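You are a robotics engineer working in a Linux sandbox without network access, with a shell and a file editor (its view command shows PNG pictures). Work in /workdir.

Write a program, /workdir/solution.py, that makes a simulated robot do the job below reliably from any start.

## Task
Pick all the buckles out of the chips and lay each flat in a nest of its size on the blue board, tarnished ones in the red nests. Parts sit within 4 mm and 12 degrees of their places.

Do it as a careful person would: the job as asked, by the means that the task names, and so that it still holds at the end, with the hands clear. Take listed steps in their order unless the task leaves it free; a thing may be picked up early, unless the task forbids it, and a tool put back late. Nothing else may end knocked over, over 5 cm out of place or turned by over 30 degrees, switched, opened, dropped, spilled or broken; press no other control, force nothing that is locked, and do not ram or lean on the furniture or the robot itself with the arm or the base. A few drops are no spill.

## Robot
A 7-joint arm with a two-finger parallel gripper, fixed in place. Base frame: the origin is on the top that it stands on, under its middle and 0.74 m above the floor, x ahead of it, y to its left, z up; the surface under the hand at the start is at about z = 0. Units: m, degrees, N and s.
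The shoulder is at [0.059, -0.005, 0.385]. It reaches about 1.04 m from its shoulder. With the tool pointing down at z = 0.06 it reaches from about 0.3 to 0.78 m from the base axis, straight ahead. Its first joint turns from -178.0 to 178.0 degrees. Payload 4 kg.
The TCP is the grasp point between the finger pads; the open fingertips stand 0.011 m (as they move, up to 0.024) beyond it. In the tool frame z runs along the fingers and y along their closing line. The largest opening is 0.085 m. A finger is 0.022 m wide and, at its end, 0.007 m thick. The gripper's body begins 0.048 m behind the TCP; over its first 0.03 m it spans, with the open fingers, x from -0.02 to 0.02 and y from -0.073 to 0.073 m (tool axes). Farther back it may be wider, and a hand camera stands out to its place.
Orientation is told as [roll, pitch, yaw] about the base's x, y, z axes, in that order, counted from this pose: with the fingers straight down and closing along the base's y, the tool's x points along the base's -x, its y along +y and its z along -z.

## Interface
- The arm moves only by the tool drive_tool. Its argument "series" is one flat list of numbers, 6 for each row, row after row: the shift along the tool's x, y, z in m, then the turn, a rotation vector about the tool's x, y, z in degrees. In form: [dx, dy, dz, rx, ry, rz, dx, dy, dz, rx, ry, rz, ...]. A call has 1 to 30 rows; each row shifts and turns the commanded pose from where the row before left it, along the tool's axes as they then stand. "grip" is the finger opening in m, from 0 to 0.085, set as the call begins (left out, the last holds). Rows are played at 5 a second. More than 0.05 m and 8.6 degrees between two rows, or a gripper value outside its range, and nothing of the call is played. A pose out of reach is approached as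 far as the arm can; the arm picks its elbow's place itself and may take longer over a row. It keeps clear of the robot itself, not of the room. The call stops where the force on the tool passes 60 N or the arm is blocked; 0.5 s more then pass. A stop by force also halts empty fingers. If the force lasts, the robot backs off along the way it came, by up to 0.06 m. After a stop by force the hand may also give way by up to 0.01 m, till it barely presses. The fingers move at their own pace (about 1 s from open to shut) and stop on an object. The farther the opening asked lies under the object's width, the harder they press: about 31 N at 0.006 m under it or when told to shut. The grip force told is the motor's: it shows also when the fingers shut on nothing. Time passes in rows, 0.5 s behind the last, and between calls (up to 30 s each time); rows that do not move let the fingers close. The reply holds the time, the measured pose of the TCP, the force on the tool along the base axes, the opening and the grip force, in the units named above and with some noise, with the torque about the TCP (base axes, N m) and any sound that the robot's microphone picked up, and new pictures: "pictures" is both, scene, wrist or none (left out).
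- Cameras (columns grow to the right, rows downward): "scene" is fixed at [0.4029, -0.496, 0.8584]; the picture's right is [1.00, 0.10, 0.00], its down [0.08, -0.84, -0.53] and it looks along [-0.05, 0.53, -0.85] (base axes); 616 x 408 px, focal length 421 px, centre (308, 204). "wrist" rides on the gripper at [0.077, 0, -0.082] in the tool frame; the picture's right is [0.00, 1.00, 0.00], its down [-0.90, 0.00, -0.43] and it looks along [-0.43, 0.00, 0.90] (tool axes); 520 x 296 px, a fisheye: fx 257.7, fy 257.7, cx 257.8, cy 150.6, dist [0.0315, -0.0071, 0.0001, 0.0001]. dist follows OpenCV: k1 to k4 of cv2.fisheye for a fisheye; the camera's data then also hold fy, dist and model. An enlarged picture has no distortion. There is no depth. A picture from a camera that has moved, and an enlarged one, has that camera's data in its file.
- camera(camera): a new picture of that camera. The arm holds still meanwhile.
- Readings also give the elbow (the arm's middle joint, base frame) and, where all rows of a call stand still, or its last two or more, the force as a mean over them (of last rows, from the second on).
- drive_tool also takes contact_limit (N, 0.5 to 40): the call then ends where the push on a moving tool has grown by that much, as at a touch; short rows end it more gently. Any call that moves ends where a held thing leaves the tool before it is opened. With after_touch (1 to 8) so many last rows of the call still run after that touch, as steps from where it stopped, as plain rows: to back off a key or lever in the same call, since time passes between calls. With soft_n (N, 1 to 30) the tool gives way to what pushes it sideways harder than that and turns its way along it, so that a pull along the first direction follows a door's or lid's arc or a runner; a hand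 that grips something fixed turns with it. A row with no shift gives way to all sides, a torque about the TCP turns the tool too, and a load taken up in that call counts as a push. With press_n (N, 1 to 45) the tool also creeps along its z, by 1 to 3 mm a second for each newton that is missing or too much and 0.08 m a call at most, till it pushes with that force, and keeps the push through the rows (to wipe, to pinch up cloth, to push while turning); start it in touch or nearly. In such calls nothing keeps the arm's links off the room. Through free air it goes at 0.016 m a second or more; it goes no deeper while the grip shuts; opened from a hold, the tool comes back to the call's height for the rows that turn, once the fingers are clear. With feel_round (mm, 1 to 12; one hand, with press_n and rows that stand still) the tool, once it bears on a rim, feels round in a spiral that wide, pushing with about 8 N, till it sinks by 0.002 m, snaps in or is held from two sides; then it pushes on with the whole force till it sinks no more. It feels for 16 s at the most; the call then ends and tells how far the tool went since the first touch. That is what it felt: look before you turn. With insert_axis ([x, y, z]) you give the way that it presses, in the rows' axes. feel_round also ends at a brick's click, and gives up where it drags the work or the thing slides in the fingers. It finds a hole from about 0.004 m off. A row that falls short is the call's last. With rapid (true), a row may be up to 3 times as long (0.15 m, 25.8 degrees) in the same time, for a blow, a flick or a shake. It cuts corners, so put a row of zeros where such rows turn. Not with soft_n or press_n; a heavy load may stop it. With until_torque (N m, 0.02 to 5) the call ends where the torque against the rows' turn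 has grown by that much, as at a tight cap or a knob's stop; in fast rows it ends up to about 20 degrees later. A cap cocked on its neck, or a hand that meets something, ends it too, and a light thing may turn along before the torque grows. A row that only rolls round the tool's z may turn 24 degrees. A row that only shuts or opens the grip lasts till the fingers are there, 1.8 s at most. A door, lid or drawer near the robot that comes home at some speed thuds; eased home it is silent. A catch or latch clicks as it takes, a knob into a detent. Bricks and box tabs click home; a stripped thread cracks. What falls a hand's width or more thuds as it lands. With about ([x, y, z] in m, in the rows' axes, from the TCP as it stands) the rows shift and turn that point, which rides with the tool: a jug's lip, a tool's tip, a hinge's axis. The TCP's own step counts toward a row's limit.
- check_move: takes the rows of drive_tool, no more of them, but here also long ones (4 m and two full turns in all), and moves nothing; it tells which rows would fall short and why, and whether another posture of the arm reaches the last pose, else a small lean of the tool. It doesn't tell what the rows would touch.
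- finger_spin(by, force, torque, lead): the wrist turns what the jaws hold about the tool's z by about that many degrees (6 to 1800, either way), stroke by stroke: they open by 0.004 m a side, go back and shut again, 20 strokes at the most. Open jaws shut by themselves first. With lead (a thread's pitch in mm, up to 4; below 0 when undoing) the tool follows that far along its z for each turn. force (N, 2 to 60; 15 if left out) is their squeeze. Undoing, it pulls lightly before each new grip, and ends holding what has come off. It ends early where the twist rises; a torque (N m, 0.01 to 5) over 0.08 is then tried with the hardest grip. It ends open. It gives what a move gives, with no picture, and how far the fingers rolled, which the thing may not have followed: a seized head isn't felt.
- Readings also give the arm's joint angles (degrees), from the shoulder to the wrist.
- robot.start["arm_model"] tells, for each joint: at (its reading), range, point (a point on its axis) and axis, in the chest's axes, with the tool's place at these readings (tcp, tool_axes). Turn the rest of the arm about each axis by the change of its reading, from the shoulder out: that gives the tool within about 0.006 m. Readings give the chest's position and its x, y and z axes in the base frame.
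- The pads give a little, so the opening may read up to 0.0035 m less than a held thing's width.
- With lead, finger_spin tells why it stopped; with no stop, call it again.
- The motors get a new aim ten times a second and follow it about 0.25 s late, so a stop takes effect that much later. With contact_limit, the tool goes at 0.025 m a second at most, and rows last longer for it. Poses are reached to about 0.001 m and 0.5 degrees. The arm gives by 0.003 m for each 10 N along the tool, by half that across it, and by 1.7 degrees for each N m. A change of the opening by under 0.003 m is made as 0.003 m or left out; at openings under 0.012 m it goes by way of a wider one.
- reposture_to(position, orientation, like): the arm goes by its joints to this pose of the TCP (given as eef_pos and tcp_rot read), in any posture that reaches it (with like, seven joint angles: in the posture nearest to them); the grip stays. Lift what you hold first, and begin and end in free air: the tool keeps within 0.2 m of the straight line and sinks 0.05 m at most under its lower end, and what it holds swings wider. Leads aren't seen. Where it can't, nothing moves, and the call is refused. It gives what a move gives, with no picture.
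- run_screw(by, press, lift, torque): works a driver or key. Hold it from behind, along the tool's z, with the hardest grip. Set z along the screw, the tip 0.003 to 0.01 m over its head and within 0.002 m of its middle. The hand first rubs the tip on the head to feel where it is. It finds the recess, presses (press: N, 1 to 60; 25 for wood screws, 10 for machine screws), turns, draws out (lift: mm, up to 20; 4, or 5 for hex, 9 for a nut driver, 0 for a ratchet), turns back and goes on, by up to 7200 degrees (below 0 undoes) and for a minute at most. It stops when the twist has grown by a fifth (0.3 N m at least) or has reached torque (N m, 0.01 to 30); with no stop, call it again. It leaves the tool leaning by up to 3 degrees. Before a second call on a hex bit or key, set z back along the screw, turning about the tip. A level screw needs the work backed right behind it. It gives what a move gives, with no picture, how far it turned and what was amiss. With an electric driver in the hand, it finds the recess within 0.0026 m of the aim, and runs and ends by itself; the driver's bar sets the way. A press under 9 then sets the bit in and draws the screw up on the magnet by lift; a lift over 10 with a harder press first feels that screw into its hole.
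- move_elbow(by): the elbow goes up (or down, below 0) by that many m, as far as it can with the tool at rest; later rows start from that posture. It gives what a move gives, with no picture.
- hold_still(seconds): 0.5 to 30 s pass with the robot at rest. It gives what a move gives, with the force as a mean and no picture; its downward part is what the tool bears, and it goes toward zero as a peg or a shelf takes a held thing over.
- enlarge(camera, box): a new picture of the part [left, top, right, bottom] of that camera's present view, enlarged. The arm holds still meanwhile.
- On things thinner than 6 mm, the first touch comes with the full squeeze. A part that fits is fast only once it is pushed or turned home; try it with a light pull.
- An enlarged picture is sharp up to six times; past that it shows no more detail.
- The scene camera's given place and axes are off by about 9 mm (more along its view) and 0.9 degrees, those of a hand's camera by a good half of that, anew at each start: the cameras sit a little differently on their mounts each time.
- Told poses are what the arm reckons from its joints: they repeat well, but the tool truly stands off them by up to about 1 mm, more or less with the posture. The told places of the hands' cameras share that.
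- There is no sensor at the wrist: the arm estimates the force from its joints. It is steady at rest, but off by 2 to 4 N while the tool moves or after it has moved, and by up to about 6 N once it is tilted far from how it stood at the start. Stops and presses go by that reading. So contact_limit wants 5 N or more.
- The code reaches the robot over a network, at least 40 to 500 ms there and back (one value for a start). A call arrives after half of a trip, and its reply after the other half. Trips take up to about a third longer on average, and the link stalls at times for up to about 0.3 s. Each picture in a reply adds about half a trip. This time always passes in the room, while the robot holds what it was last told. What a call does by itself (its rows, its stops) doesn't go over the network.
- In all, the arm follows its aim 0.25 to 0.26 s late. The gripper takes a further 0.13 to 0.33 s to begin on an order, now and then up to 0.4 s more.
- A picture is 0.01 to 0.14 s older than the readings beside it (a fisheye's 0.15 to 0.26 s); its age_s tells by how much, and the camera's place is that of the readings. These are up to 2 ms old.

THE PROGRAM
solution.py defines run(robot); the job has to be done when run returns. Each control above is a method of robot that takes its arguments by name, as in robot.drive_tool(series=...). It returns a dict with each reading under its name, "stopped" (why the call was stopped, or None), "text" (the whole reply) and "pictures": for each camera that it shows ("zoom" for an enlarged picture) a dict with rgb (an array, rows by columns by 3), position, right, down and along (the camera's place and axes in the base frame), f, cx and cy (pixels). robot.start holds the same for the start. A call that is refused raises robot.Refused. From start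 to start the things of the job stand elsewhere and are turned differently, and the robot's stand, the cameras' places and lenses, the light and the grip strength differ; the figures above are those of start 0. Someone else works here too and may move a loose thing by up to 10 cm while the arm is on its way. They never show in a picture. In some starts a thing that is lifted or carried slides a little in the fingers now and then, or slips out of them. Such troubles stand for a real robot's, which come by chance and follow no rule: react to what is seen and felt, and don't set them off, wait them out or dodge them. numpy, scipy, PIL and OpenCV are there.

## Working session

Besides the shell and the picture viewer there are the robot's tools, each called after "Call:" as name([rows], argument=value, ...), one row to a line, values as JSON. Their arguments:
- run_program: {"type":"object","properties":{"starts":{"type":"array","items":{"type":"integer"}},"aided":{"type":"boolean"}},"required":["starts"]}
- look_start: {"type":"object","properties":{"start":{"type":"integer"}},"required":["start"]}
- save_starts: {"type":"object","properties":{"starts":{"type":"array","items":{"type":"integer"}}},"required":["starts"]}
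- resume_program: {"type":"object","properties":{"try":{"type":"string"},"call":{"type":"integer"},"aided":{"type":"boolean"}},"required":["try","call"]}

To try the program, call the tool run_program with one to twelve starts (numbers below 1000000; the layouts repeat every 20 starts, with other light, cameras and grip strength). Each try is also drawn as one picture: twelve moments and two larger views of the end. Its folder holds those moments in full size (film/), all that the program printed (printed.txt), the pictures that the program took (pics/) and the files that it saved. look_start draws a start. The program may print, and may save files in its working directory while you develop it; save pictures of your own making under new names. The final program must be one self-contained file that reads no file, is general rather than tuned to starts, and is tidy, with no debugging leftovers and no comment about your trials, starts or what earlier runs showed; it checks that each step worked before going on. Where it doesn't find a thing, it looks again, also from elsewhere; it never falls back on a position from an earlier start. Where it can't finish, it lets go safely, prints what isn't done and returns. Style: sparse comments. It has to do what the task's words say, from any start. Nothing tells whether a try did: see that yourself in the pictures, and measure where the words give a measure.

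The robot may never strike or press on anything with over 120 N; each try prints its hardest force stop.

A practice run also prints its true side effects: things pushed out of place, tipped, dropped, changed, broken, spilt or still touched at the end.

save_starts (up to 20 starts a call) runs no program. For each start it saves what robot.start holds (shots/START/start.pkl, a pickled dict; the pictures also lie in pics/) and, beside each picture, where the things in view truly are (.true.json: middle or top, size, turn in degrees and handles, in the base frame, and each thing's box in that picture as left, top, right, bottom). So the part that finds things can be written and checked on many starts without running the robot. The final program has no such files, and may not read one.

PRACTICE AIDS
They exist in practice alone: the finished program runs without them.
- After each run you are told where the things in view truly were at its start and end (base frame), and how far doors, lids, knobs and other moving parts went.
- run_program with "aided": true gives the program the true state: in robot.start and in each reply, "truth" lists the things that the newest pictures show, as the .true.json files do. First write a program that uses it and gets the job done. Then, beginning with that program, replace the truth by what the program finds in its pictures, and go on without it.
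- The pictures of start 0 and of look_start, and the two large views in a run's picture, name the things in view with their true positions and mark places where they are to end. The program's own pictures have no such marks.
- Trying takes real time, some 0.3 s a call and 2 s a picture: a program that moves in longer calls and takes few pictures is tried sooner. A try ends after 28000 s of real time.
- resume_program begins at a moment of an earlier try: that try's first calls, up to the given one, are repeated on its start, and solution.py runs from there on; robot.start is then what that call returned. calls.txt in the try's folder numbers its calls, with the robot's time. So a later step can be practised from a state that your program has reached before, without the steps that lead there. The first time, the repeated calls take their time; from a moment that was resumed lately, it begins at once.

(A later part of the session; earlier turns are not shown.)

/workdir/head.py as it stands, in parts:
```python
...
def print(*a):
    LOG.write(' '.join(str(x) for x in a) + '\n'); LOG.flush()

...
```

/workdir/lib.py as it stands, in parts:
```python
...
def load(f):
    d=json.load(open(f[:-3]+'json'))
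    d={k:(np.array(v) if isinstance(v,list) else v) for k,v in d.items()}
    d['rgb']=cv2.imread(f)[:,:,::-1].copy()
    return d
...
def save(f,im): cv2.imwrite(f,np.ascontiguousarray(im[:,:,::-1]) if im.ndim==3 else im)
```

View /workdir/v/a.png

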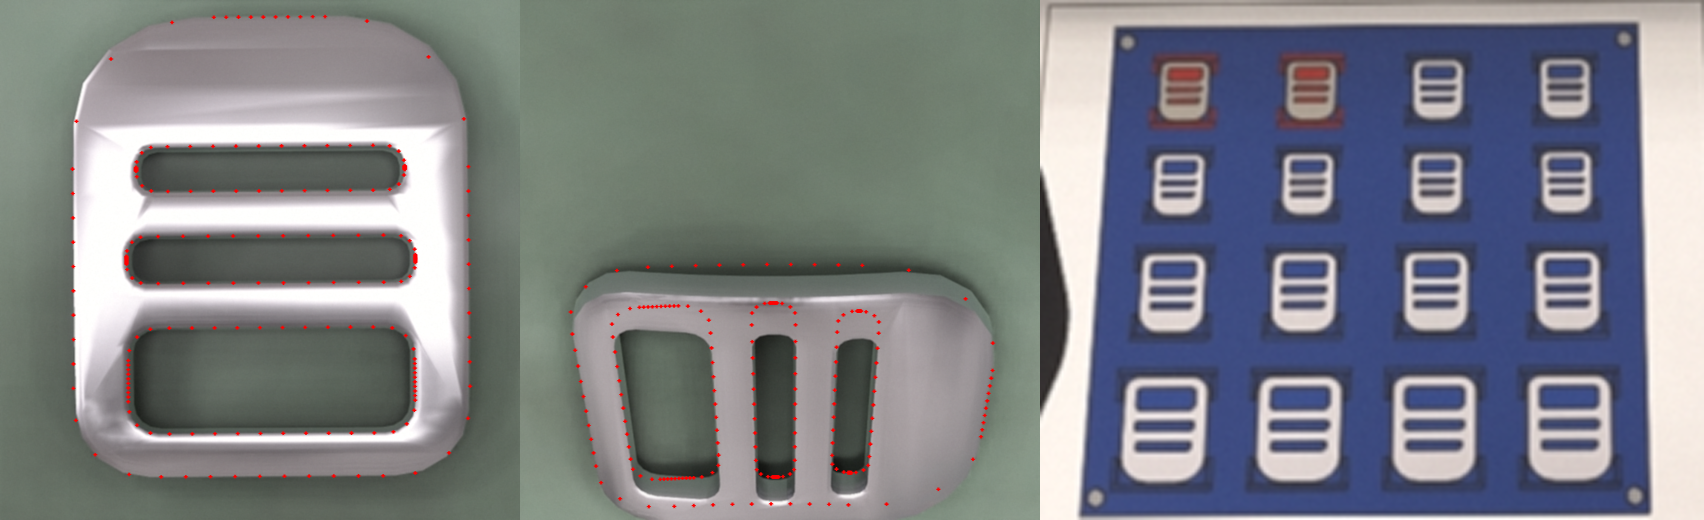

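```bash
cd /workdir; ls; cat lib.py; cat head.py; ls runs; ls runs/005_start8/pics | head -100
```

```text
ba0.py
fitboard.py
fitbuckle.py
head.py
lib.py
pics
runs
shots
solution.py
start0
v
import numpy as np, cv2, json, pickle
def load(f):
    d=json.load(open(f[:-3]+'json'))
    d={k:(np.array(v) if isinstance(v,list) else v) for k,v in d.items()}
    d['rgb']=cv2.imread(f)[:,:,::-1].copy()
    return d
def project(c,P):
    Q=np.asarray(P,float)-c['position']
    x,y,z=Q@c['right'],Q@c['down'],Q@c['along']
    if c.get('model')=='fisheye':
        r=np.hypot(x,y)+1e-12; th=np.arctan2(r,z); k=c['dist']; t2=th*th
        s=th*(1+t2*(k[0]+t2*(k[1]+t2*(k[2]+t2*k[3]))))/r
        return np.stack([c['cx']+c['f']*x*s,c['cy']+c['f']*y*s],-1)
    z=np.maximum(z,1e-6)
    return np.stack([c['cx']+c['f']*x/z,c['cy']+c['f']*y/z],-1)
def ray(c,uv):
    uv=np.asarray(uv,float)
    x=(uv[...,0]-c['cx'])/c['f']; y=(uv[...,1]-c['cy'])/c['f']
    if c.get('model')=='fisheye':
        r=np.hypot(x,y)+1e-12; th=r.copy(); k=c['dist']
        for _ in range(8):
            t2=th*th; th=r/(1+t2*(k[0]+t2*(k[1]+t2*(k[2]+t2*k[3]))))
        x,y,z=x/r*np.sin(th),y/r*np.sin(th),np.cos(th)
    else: z=np.ones_like(x)
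    return x[...,None]*c['right']+y[...,None]*c['down']+z[...,None]*c['along']
def at_z(c,uv,z):
    d=ray(c,uv); return c['position']+d*((z-c['position'][2])/d[...,2])[...,None]
def ortho(c,x0,x1,y0,y1,z,res):
    xs=np.arange(x0,x1,res); ys=np.arange(y1,y0,-res)
    X,Y=np.meshgrid(xs,ys)
    uv=project(c,np.stack([X,Y,np.full_like(X,z)],-1)).astype(np.float32)
    return cv2.remap(c['rgb'],uv[...,0],uv[...,1],cv2.INTER_LINEAR)
def tri(cs,uvs):
    A=np.zeros((3,3));b=np.zeros(3)
    for c,uv in zip(cs,uvs):
        d=ray(c,uv); d/=np.linalg.norm(d); M=np.eye(3)-np.outer(d,d); A+=M;b+=M@c['position']
    return np.linalg.solve(A,b)
def save(f,im): cv2.imwrite(f,np.ascontiguousarray(im[:,:,::-1]) if im.ndim==3 else im)
import pickle
import numpy as np
from scipy.spatial.transform import Rotation as Rot

R0 = np.diag([-1.0, 1.0, -1.0])

def rot_of(r):
    return Rot.from_euler('xyz', r['tcp_rot'], degrees=True).as_matrix() @ R0

def down(yaw, lean=0.0):
    return Rot.from_euler('z', yaw, degrees=True).as_matrix() @ R0 @ Rot.from_euler('y', lean, degrees=True).as_matrix()

def euler(R):
    return [float(x) for x in Rot.from_matrix(R @ R0).as_euler('xyz', degrees=True)]

LOG = open('log.txt', 'w')
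def print(*a):
    LOG.write(' '.join(str(x) for x in a) + '\n'); LOG.flush()

def tip(w):
    return 0.011 + 0.05715 * (np.sqrt(1 - (w / 0.1143 - 0.0924) ** 2) - 0.759)

class Arm:
    def __init__(s, robot):
        s.robot = robot; s.r = robot.start
        s.p = np.array(s.r['eef_pos']); s.R = rot_of(s.r)
    def rows(s, p, R, step=0.04):
        p = np.array(p, float)
        rv = Rot.from_matrix(s.R.T @ R).as_rotvec()
        n = max(1, int(np.ceil(max(np.linalg.norm(p - s.p) / step, np.degrees(np.linalg.norm(rv)) / 8))))
        rows = []
        for i in range(n):
            Ri = s.R @ Rot.from_rotvec(rv * i / n).as_matrix()
            rows += list(Ri.T @ (p - s.p) / n) + list(np.degrees(rv) / n)
        return [float(x) for x in rows]
    def go(s, p, R, step=0.04, hold=1, **kw):
        p = np.array(p, float)
        s.r = r = s.robot.drive_tool(series=s.rows(p, R, step) + [0.0] * 6 * hold, **kw)
        s.p, s.R = p, R
        print('go', p.round(4), '->', r['eef_pos'], r['tcp_rot'], 'F', r['force'], 'w', r['width'], r['grip_force'], 'q', r['joint angles'], r['stopped'])
        if r['stopped']:
            s.p = np.array(r['eef_pos']); s.R = rot_of(r)
        return r
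    def cam(s, c, R, **kw):
        return s.go(np.array(c) - R @ np.array([0.077, 0, -0.082]), R, **kw)
002_start0
003_start8
004_start9
005_start8
006_start9
000_scene.json
000_scene.png
000_wrist.json
000_wrist.png
003_zoom.json
003_zoom.png
016_zoom.json
016_zoom.png
024_zoom.json
024_zoom.png
030_zoom.json
030_zoom.png
032_zoom.json
032_zoom.png
035_zoom.json
035_zoom.png
037_zoom.json
037_zoom.png
041_zoom.json
041_zoom.png
048_zoom.json
048_zoom.png
055_zoom.json
055_zoom.png
058_zoom.json
058_zoom.png
066_zoom.json
066_zoom.png
072_zoom.json
072_zoom.png
```

```bash
cd /workdir; cat fitboard.py; cat fitbuckle.py
```

```text
from lib import *
from scipy.optimize import least_squares
from scipy.spatial.transform import Rotation as Rot
from scipy.ndimage import map_coordinates
D='runs/003_start8/pics/'
C=[load(D+f'{k:03d}_zoom.png') for k in (5,7,10,13,17,26)]
for c in C:
    c['g']=cv2.GaussianBlur(np.log(c['rgb'].astype(np.float32).sum(2)+10),(0,0),0.7)
    c['ok']=cv2.erode(((c['rgb'].max(2).astype(int)-c['rgb'].min(2))>0.35*c['rgb'].max(2)).astype(np.uint8),np.ones((3,3)))
P=dict(u0=33.5,v0=315,a=-45,pitch=72,r0=-88.5,r1=-38,r2=17,r3=86.5,H=22.7,B=9.5,P=16,t=2,w=3.6,ch=3,
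  Wo0=18.2,Wo1=21.6,Wo2=26.5,Lo0=21.2,Lo1=24.9,Lo2=30.5,G0=9,G1=11.2,G2=14.5,Wp0=10.5,Wp1=14,Wp2=19,wl=3.6,tl=2,
  mx=0,my=0,mz=0,ra=0,rb=0,rc=0)
K=list(P)
def model(p):
    S=[];boxes=[]
    for r in range(4):
        s=max(0,r-1); Wo,Lo,G,Wp=(p[k+str(s)] for k in('Wo','Lo','G','Wp')); H,B,Pz=p['H'],p['B'],p['P']
        for col in range(4):
            o=np.array([(col-1.5)*p['pitch'],p['r%d'%r],0])
            boxes.append((o+[-Wp,-Lo+1,0],o+[Wp,Lo-1,Pz]))
            for sy in(-1,1):
                boxes.append((o+[-Wo,sy*Lo,0],o+[Wo,sy*(Lo-p['tl']),H])); boxes.append((o+[-Wo,sy*Lo,0],o+[Wo,sy*(Lo-p['wl']),H-p['ch']]))
                for cls,y,z,hw in((0,Lo,H,Wo),(1,Lo-p['tl'],H,Wp),(2,Lo-p['wl'],H-p['ch'],Wp),(2,Lo,B,Wo),(2,Lo-p['wl'],Pz,Wp)):
                    S.append((o+[-hw*.9,sy*y,z],o+[hw*.9,sy*y,z],cls,8))
                for sx in(-1,1):
                    boxes.append((o+[sx*Wo,sy*G,0],o+[sx*(Wo-p['t']),sy*Lo,H]));boxes.append((o+[sx*Wo,sy*G,0],o+[sx*(Wo-p['w']),sy*Lo,H-p['ch']]))
                    for cls,x,z in((0,Wo,H),(1,Wo-p['t'],H),(2,Wo-p['w'],H-p['ch']),(2,Wo-p['w'],B),(2,Wo,B)):
                        S.append((o+[sx*x,sy*(G+1),z],o+[sx*x,sy*(Lo-4.5),z],cls,3))
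                    S.append((o+[sx*(Wo-.6),sy*G,H],o+[sx*(Wo-1.4),sy*G,H],1,2))
                    S.append((o+[sx*(Wo-.6),sy*G,B],o+[sx*(Wo-3),sy*G,B],2,2))
                S.append((o+[sy*Wp,-G,Pz],o+[sy*Wp,G,Pz],1,6))
    pts=np.vstack([np.linspace(a,b,n) for a,b,c,n in S]); tan=np.vstack([np.tile((b-a)/np.linalg.norm(b-a),(n,1)) for a,b,c,n in S]); cls=np.hstack([[c]*n for a,b,c,n in S])
    return pts,tan,cls,boxes
def world(p,X): return ((X+[p['u0'],p['v0'],0])*1e-3)@Rot.from_euler('z',p['a'],degrees=True).as_matrix().T
def cam(p,c):
    A=np.array([c['right'],c['down'],c['along']]).T
    A2=A@Rot.from_rotvec(np.radians([p['ra'],p['rb'],p['rc']])).as_matrix()
    return dict(c,position=c['position']+A@np.array([p['mx'],p['my'],p['mz']])*1e-3,right=A2[:,0],down=A2[:,1],along=A2[:,2])
def visible(p,c,X,boxes):
    e=Rot.from_euler('z',-p['a'],degrees=True).apply(c['position'])*1e3-[p['u0'],p['v0'],0]
    d=e-X; d/=np.linalg.norm(d,axis=1)[:,None]; vis=np.ones(len(X),bool)
    for a,b in boxes:
        lo,hi=np.minimum(a,b)+.15,np.maximum(a,b)-.15
        t1,t2=(lo-X)/d,(hi-X)/d; tn=np.minimum(t1,t2).max(1); tf=np.maximum(t1,t2).min(1)
        vis&=~((tf>tn)&(tf>0))
    return vis
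# manual seeds: (view, col,row,sx,sy,pixel)
seeds=[(1,3,2,1,-1,(105.8,271.3)),(1,3,2,-1,-1,(253.3,270.8)),(1,3,2,1,1,(107.3,441.3)),(1,3,2,-1,1,(254.3,440.3)),(3,3,2,1,-1,(111.3,259.8)),(3,3,2,-1,-1,(326.3,258.3)),(3,3,2,1,1,(133.8,449.3)),(3,3,2,-1,1,(317.8,448.3)),
(1,3,1,-1,1,(240.8,230.3)),(3,3,1,-1,1,(310.8,200.3)),(1,3,3,1,-1,(90.3,491.3)),(3,3,3,-1,-1,(335.3,493.8)),(1,2,2,1,-1,(348.8,269.8)),(3,2,2,1,-1,(466.3,257.8)),
(0,3,0,1,-1,(98,78)),(0,0,0,-1,-1,(420,75)),(0,3,3,1,1,(90,371)),(0,0,3,-1,-1,(433,292)),(2,1,3,1,-1,(1259-1040,224)),(2,1,3,-1,1,(1443-1040,431)),(5,3,0,1,-1,(1068-1040,649-520)),(5,1,2,-1,1,(1421-1040,935-520)),
(4,3,2,1,1,(674-520,693-520)),(4,3,2,1,-1,(879-520,689-520)),(4,3,2,-1,-1,(871-520,857-520)),(4,3,2,-1,1,(689-520,859-520))]
def solve(f,keys):
    r=least_squares(lambda x:f({**P,**dict(zip(keys,x))}),[P[k] for k in keys],loss='soft_l1',f_scale=0.4); P.update(zip(keys,r.x)); return r.fun
def fs(p):
    out=[]
    for v,col,r,sx,sy,uv in seeds:
        s=max(0,r-1); X=np.array([(col-1.5)*p['pitch']+sx*p['Wo%d'%s],p['r%d'%r]+sy*p['Lo%d'%s],p['H']])
        out+=list(project(cam(p,C[v]),world(p,X))-uv)
    return np.array(out+[p[k]*0.05 for k in('mx','my','mz')])
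r=solve(fs,['u0','v0','a','pitch','r0','r1','r2','H','mx','my','mz','ra','rb','rc','Wo1','Lo1','Wo2','Lo2']); print(np.abs(r).round(1)[:-3].reshape(-1,2).max(1))
for it,(rng,mc) in enumerate([(3,0),(2,0),(2.5,1),(2,1),(2.5,2),(2,2),(1.5,2),(1.5,2)]):
    X,T,cls,boxes=model(P); obs=[]
    for c in C:
        cc=cam(P,c); uv=project(cc,world(P,X)); t=project(cc,world(P,X+T*.1))-uv; t/=np.linalg.norm(t,axis=1)[:,None]; n=t[:,::-1]*[1,-1]
        ok=(uv>5).all(1)&(uv<514).all(1)&(cls<=mc)&visible(P,cc,X,boxes); i=np.flatnonzero(ok); i=i[c['ok'][uv[i,1].astype(int),uv[i,0].astype(int)]>0]
        s=np.arange(-rng-.5,rng+.51,.25); q=uv[i,None]+s[:,None]*n[i,None]
        pr=map_coordinates(c['g'],[q[...,1],q[...,0]],order=3); g=np.abs(pr[:,4:]-pr[:,:-4]); k=g.argmax(1); good=(k>0)&(k<g.shape[1]-1)&(g.max(1)>0.025)
        obs.append((i[good],(uv[i]+s[2:-2][k][:,None]*n[i])[good],n[i][good]))
    def fe(p):
        W=world(p,model(p)[0]); return np.hstack([((project(cam(p,c),W[i])-q)*n).sum(1) for c,(i,q,n) in zip(C,obs)])
    keys=[k for k in K if k!='r3' and (mc>=1 or k[0] not in 'Gt' and k[:2]!='Wp' and k!='P') and (mc>=2 or k not in('B','w','wl','ch'))]
    r=solve(fe,keys); print(it,len(r),np.median(np.abs(r)).round(2))
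print({k:round(float(v),2) for k,v in P.items()})
X,T,cls,boxes=model(P); ims=[]
for c in (C[1],C[3],C[4]):
    cc=cam(P,c); im=cv2.resize(c['rgb'],None,fx=2,fy=2,interpolation=cv2.INTER_CUBIC)
    for x,y in project(cc,world(P,X[visible(P,cc,X,boxes)])): cv2.circle(im,(int((x*2+.5)*16),int((y*2+.5)*16)),16,(255,255,0),-1,cv2.LINE_AA,4)
    ims.append(im[300:950,150:750])
save('v/a.png',np.hstack(ims))
Rb=Rot.from_euler('z',-P['a'],degrees=True)
for v,uv in((0,(77,67)),(0,(445,381)),(0,(79,381)),(0,(82.5,75)),(1,(53,200)),(2,(300,456)),(5,(300,110)),(5,(15,126))): print(v,uv,(Rb.apply(at_z(cam(P,C[v]),np.array(uv,float),P['B']*1e-3))*1e3-[P['u0'],P['v0'],0]).round(1))
from lib import *
from scipy.optimize import least_squares
from scipy.spatial.transform import Rotation as Rot
from scipy.ndimage import map_coordinates
D='runs/005_start8/pics/'
def cam(c):
    A=np.array([c['right'],c['down'],c['along']]).T
    A2=A@Rot.from_rotvec(np.radians([.15,-.37,.36])).as_matrix()
    return dict(c,position=c['position']+A@np.array([-1.46,3.32,-3.02])*1e-3,right=A2[:,0],down=A2[:,1],along=A2[:,2])
C=[cam(load(D+f'{k:03d}_zoom.png')) for k in (30,32,35,37)]
for c in C:
    r=c['rgb'].astype(np.float32)+5; c['g']=cv2.GaussianBlur(np.log(r[...,0]*r[...,2])-1.5*np.log(r[...,1]),(0,0),1.0)
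P=dict(a=22.2,b=26.2,rt=14,rl=7,w1=15.6,c1=8.8,h1=2.8,r1=2.6,w2=16.6,c2=-1.5,h2=3.0,r2=2.8,w3=16.2,c3=-15.3,h3=6.1,r3=3,z=4.5,k=1.5,k1=0,k4=0,x=353.3,y=-240.8,yaw=90)
for i in range(4):
    for k in 'xy': P[f'd{k}{i}']=0
def loop(a,y0,y1,r0,r1,sg):
    pts=[];nr=[]
    cs=[(a-r1,y1-r1,r1),(r1-a,y1-r1,r1),(r0-a,y0+r0,r0),(a-r0,y0+r0,r0)]
    for i,(cx,cy,r) in enumerate(cs):
        for t in np.radians(90*i+np.array([15,45,75])):
            pts.append((cx+r*np.cos(t),cy+r*np.sin(t)));nr.append((np.cos(t),np.sin(t)))
        t=np.radians(90*i+90);n=np.array([np.cos(t),np.sin(t)]);c2=cs[(i+1)%4]
        for f in np.linspace(.05,.95,10):
            pts.append((np.array([cx,cy])+r*n)*(1-f)+f*(np.array(c2[:2])+c2[2]*n));nr.append(n)
    return np.array(pts),np.array(nr)*sg
def model(p):
    L=[loop(p['a'],-p['b'],p['b'],p['rl'],p['rt'],1)]+[loop(p[f'w{i}'],p[f'c{i}']-p[f'h{i}'],p[f'c{i}']+p[f'h{i}'],p[f'r{i}'],p[f'r{i}'],-1) for i in(1,2,3)]
    X=np.vstack([l[0] for l in L]);N=np.vstack([l[1] for l in L]);y=X[:,1]/26.5
    return np.c_[X,p['z']+p['k']*y*y+p['k1']*y+p['k4']*y**4],np.c_[N,0*y]
def W(p,X,i): return (Rot.from_euler('z',p['yaw'],degrees=True).apply(X)+[p['x']+p[f'dx{i}'],p['y']+p[f'dy{i}'],0])*1e-3
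for it,rng in enumerate([16,12,8,8,6,5,4,4,3]):
    X,N=model(P);obs=[]
    for j,c in enumerate(C):
        uv=project(c,W(P,X,j));t=project(c,W(P,X+.1*np.cross([0,0,1],N),j))-uv;t/=np.linalg.norm(t,axis=1)[:,None];n=t[:,::-1]*[1,-1]
        n*=np.sign(((project(c,W(P,X+.1*N,j))-uv)*n).sum(1))[:,None]
        i=np.flatnonzero((uv>10).all(1)&(uv<510).all(1));s=np.arange(-rng-1,rng+1.1,.25);q=uv[i,None]+s[:,None]*n[i,None]
        pr=map_coordinates(c['g'],[q[...,1],q[...,0]],order=3);g=pr[:,:-8]-pr[:,8:];k=g.argmax(1);good=(k>0)&(k<g.shape[1]-1)&(g.max(1)>0.03)
        obs.append((i[good],(uv[i]+s[4:-4][k][:,None]*n[i])[good],n[i][good]))
    keys=[k for k in P if k[0]=='d' or k in('x','y','yaw')] if it<2 else [k for k in P if k!='k4']
    def f(x):
        p={**P,**dict(zip(keys,x))};X=model(p)[0]
        return np.hstack([((project(c,W(p,X[i],j))-q)*n).sum(1) for j,(c,(i,q,n)) in enumerate(zip(C,obs))]+[[3*p[k] for k in P if k[0]=='d']])
    r=least_squares(f,[P[k] for k in keys],loss='soft_l1');P.update(zip(keys,r.x));print(len(r.fun),np.median(abs(r.fun)).round(2))
print({k:round(float(v),2) for k,v in P.items()})
ims=[]
for j,c in enumerate(C):
    im=c['rgb'].copy()
    for x,y in project(c,W(P,model(P)[0],j)): cv2.circle(im,(int(x*16),int(y*16)),20,(255,0,0),-1,cv2.LINE_AA,4)
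    ims.append(im)
sheet=cv2.resize(load(D+'003_zoom.png')['rgb'][340:520,60:290],(664,520),interpolation=cv2.INTER_CUBIC)
save('v/a.png',np.hstack([ims[0],ims[2],sheet]))
```

View /workdir/start0/pics/000_scene.png

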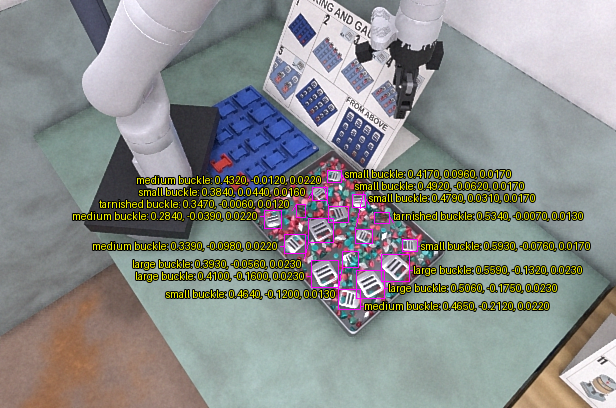

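```bash
cd /workdir; python3 -c "
from lib import *
D='runs/005_start8/pics/'
ims=[load(D+f'{k:03d}_zoom.png')['rgb'] for k in (3,16,24,30,41,48)]
ims=[cv2.resize(i,(520,520)) for i in ims]
save('v/a.png',np.vstack([np.hstack(ims[:3]),np.hstack(ims[3:])]))
D='runs/003_start8/pics/'
import glob
print(sorted(glob.glob(D+'*.png')))
"; ls runs/*/pics | head -120; cat runs/005_start8/pics/030_zoom.json; cat shots/9/*.true.json | head -50; ls shots/9 shots/9/pics
```

```text
['runs/003_start8/pics/000_scene.png', 'runs/003_start8/pics/000_wrist.png', 'runs/003_start8/pics/005_zoom.png', 'runs/003_start8/pics/007_zoom.png', 'runs/003_start8/pics/008_zoom.png', 'runs/003_start8/pics/010_zoom.png', 'runs/003_start8/pics/013_zoom.png', 'runs/003_start8/pics/014_zoom.png', 'runs/003_start8/pics/017_zoom.png', 'runs/003_start8/pics/018_zoom.png', 'runs/003_start8/pics/025_zoom.png', 'runs/003_start8/pics/026_zoom.png']
runs/002_start0/pics:
000_scene.json
000_scene.png
000_wrist.json
000_wrist.png
003_scene.json
003_scene.png
003_wrist.json
003_wrist.png
004_zoom.json
004_zoom.png
005_zoom.json
005_zoom.png
006_zoom.json
006_zoom.png
007_wrist.json
007_wrist.png
008_zoom.json
008_zoom.png
009_wrist.json
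009_wrist.png
011_zoom.json
011_zoom.png
013_scene.json
013_scene.png
013_wrist.json
013_wrist.png
014_zoom.json
014_zoom.png

runs/003_start8/pics:
000_scene.json
000_scene.png
000_wrist.json
000_wrist.png
005_zoom.json
005_zoom.png
007_zoom.json
007_zoom.png
008_zoom.json
008_zoom.png
010_zoom.json
010_zoom.png
013_zoom.json
013_zoom.png
014_zoom.json
014_zoom.png
017_zoom.json
017_zoom.png
018_zoom.json
018_zoom.png
025_zoom.json
025_zoom.png
026_zoom.json
026_zoom.png

runs/004_start9/pics:
000_scene.json
000_scene.png
000_wrist.json
000_wrist.png
002_zoom.json
002_zoom.png
005_zoom.json
005_zoom.png
007_zoom.json
007_zoom.png
010_zoom.json
010_zoom.png
012_zoom.json
012_zoom.png
013_wrist.json
013_wrist.png
017_wrist.json
017_wrist.png
019_zoom.json
019_zoom.png
020_wrist.json
020_wrist.png

runs/005_start8/pics:
000_scene.json
000_scene.png
000_wrist.json
000_wrist.png
003_zoom.json
003_zoom.png
016_zoom.json
016_zoom.png
024_zoom.json
024_zoom.png
030_zoom.json
030_zoom.png
032_zoom.json
032_zoom.png
035_zoom.json
035_zoom.png
037_zoom.json
037_zoom.png
041_zoom.json
041_zoom.png
048_zoom.json
048_zoom.png
055_zoom.json
055_zoom.png
058_zoom.json
058_zoom.png
066_zoom.json
066_zoom.png
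072_zoom.json
072_zoom.png

runs/006_start9/pics:
000_scene.json
000_scene.png
000_wrist.json
000_wrist.png
{"position": [0.3553, -0.2407, 0.1491], "right": [-0.0017, 1.0, 0.0011], "down": [1.0, 0.0017, -0.0036], "along": [-0.0036, 0.0011, -1.0], "f": 1308.4, "cx": 258.8, "cy": 263.0, "age_s": 0.217}shots/9:
pics
start.pkl

shots/9/pics:
000_scene.json
000_scene.png
000_scene.true.json
000_wrist.json
000_wrist.png
000_wrist.true.jsoncat: 'shots/9/*.true.json': No such file or directory
```

View /workdir/v/a.png

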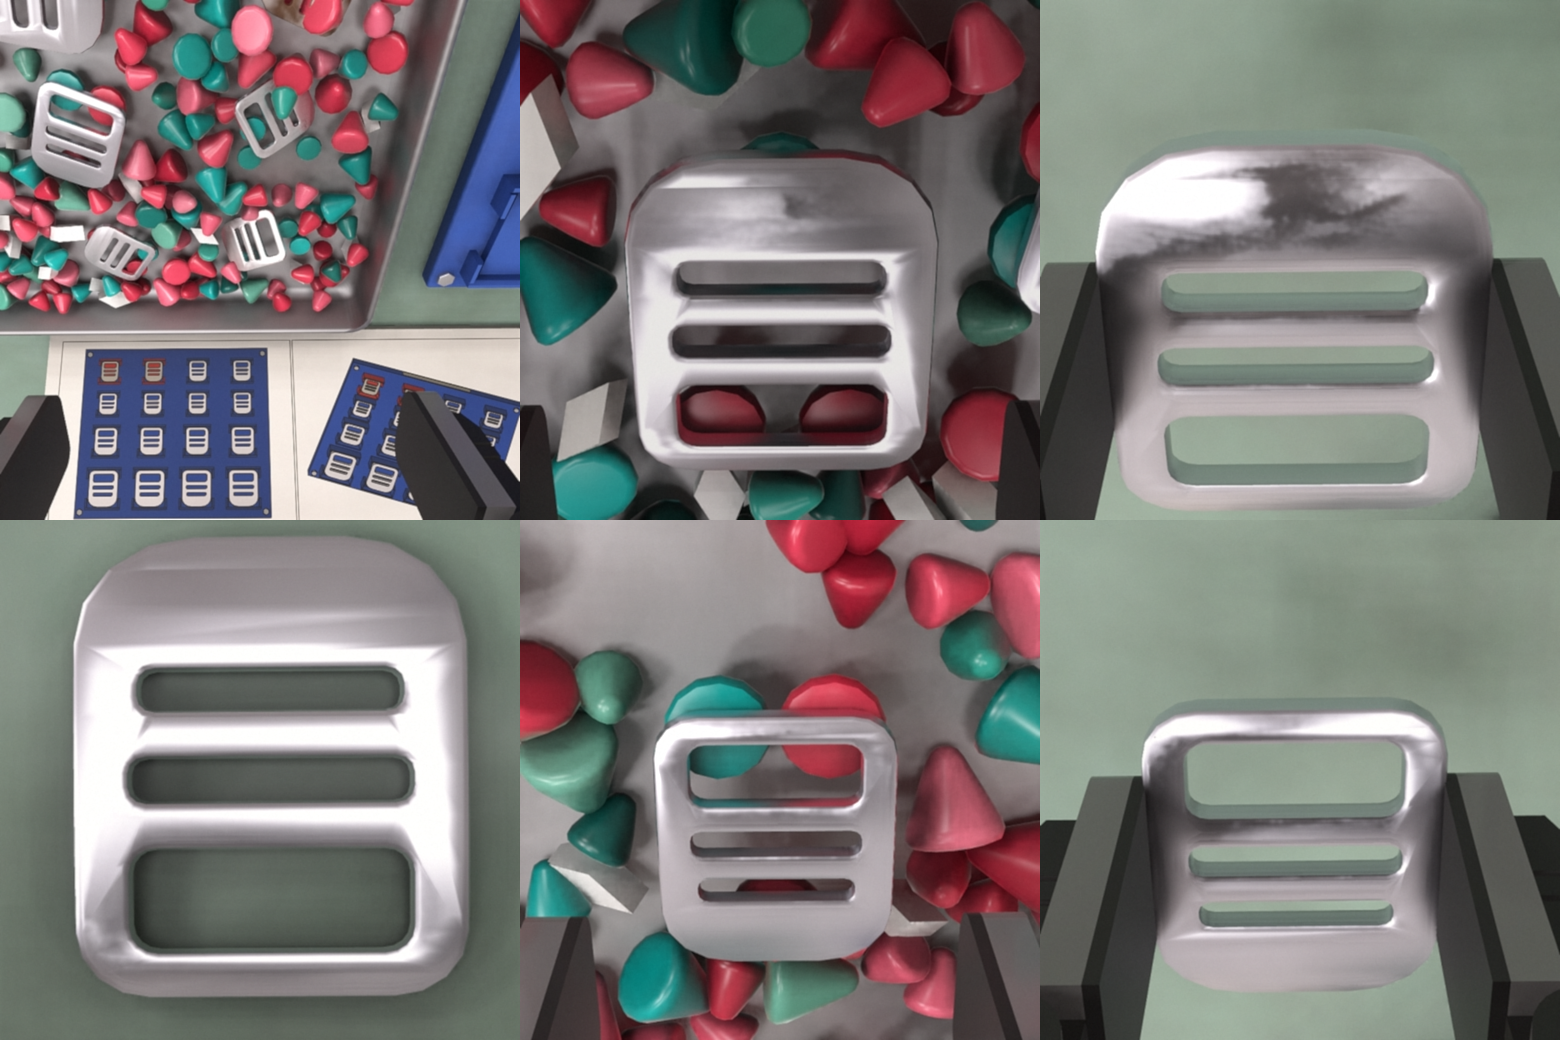

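```bash
cd /workdir; python3 -c "
from lib import *
ims=[load(f)['rgb'] for f in ['runs/003_start8/pics/005_zoom.png','runs/003_start8/pics/010_zoom.png','runs/003_start8/pics/013_zoom.png','runs/004_start9/pics/005_zoom.png','runs/004_start9/pics/010_zoom.png','runs/004_start9/pics/012_zoom.png']]
ims=[cv2.resize(i,(520,520)) for i in ims]
save('v/a.png',np.vstack([np.hstack(ims[:3]),np.hstack(ims[3:])]))
ims=[load(f'shots/{k}/pics/000_scene.png')['rgb'] for k in (9,8,2,3,4,15)]
print([i.shape for i in ims])
ims=[cv2.resize(i,(616,408)) for i in ims]
save('v/b.png',np.vstack([np.hstack(ims[:3]),np.hstack(ims[3:])]))
"; head -c 900 shots/9/pics/000_scene.true.json
```

```text
[(408, 616, 3), (408, 616, 3), (408, 616, 3), (408, 616, 3), (408, 616, 3), (408, 616, 3)]
{"time_s": 0.0, "things": [{"name": "small buckle", "centre": [0.477, 0.04, 0.017], "size": [0.028, 0.033, 0.004], "yaw": -172.0, "tilt": 1, "foot_top_z": [0.015, 0.019], "box": [371, 256, 390, 266]}, {"name": "small buckle", "centre": [0.415, 0.091, 0.017], "size": [0.028, 0.033, 0.004], "yaw": -99.0, "tilt": 1, "foot_top_z": [0.015, 0.02], "box": [335, 240, 355, 250]}, {"name": "tarnished buckle", "centre": [0.538, -0.009, 0.015], "size": [0.028, 0.033, 0.004], "yaw": -20.0, "tilt": 32, "foot_top_z": [0.002, 0.028], "box": [408, 276, 430, 282]}, {"name": "tarnished buckle", "centre": [0.336, 0.009, 0.017], "size": [0.028, 0.033, 0.004], "yaw": -163.0, "tilt": 3, "foot_top_z": [0.014, 0.02], "box": [285, 261, 304, 272]}, {"name": "small buckle", "centre": [0.593, -0.076, 0.017], "size": [0.028, 0.033, 0.004], "yaw": -91.0, "tilt": 0, "foot_top_z": [0.015, 0.019], "box": [448, 296, 472, 
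```

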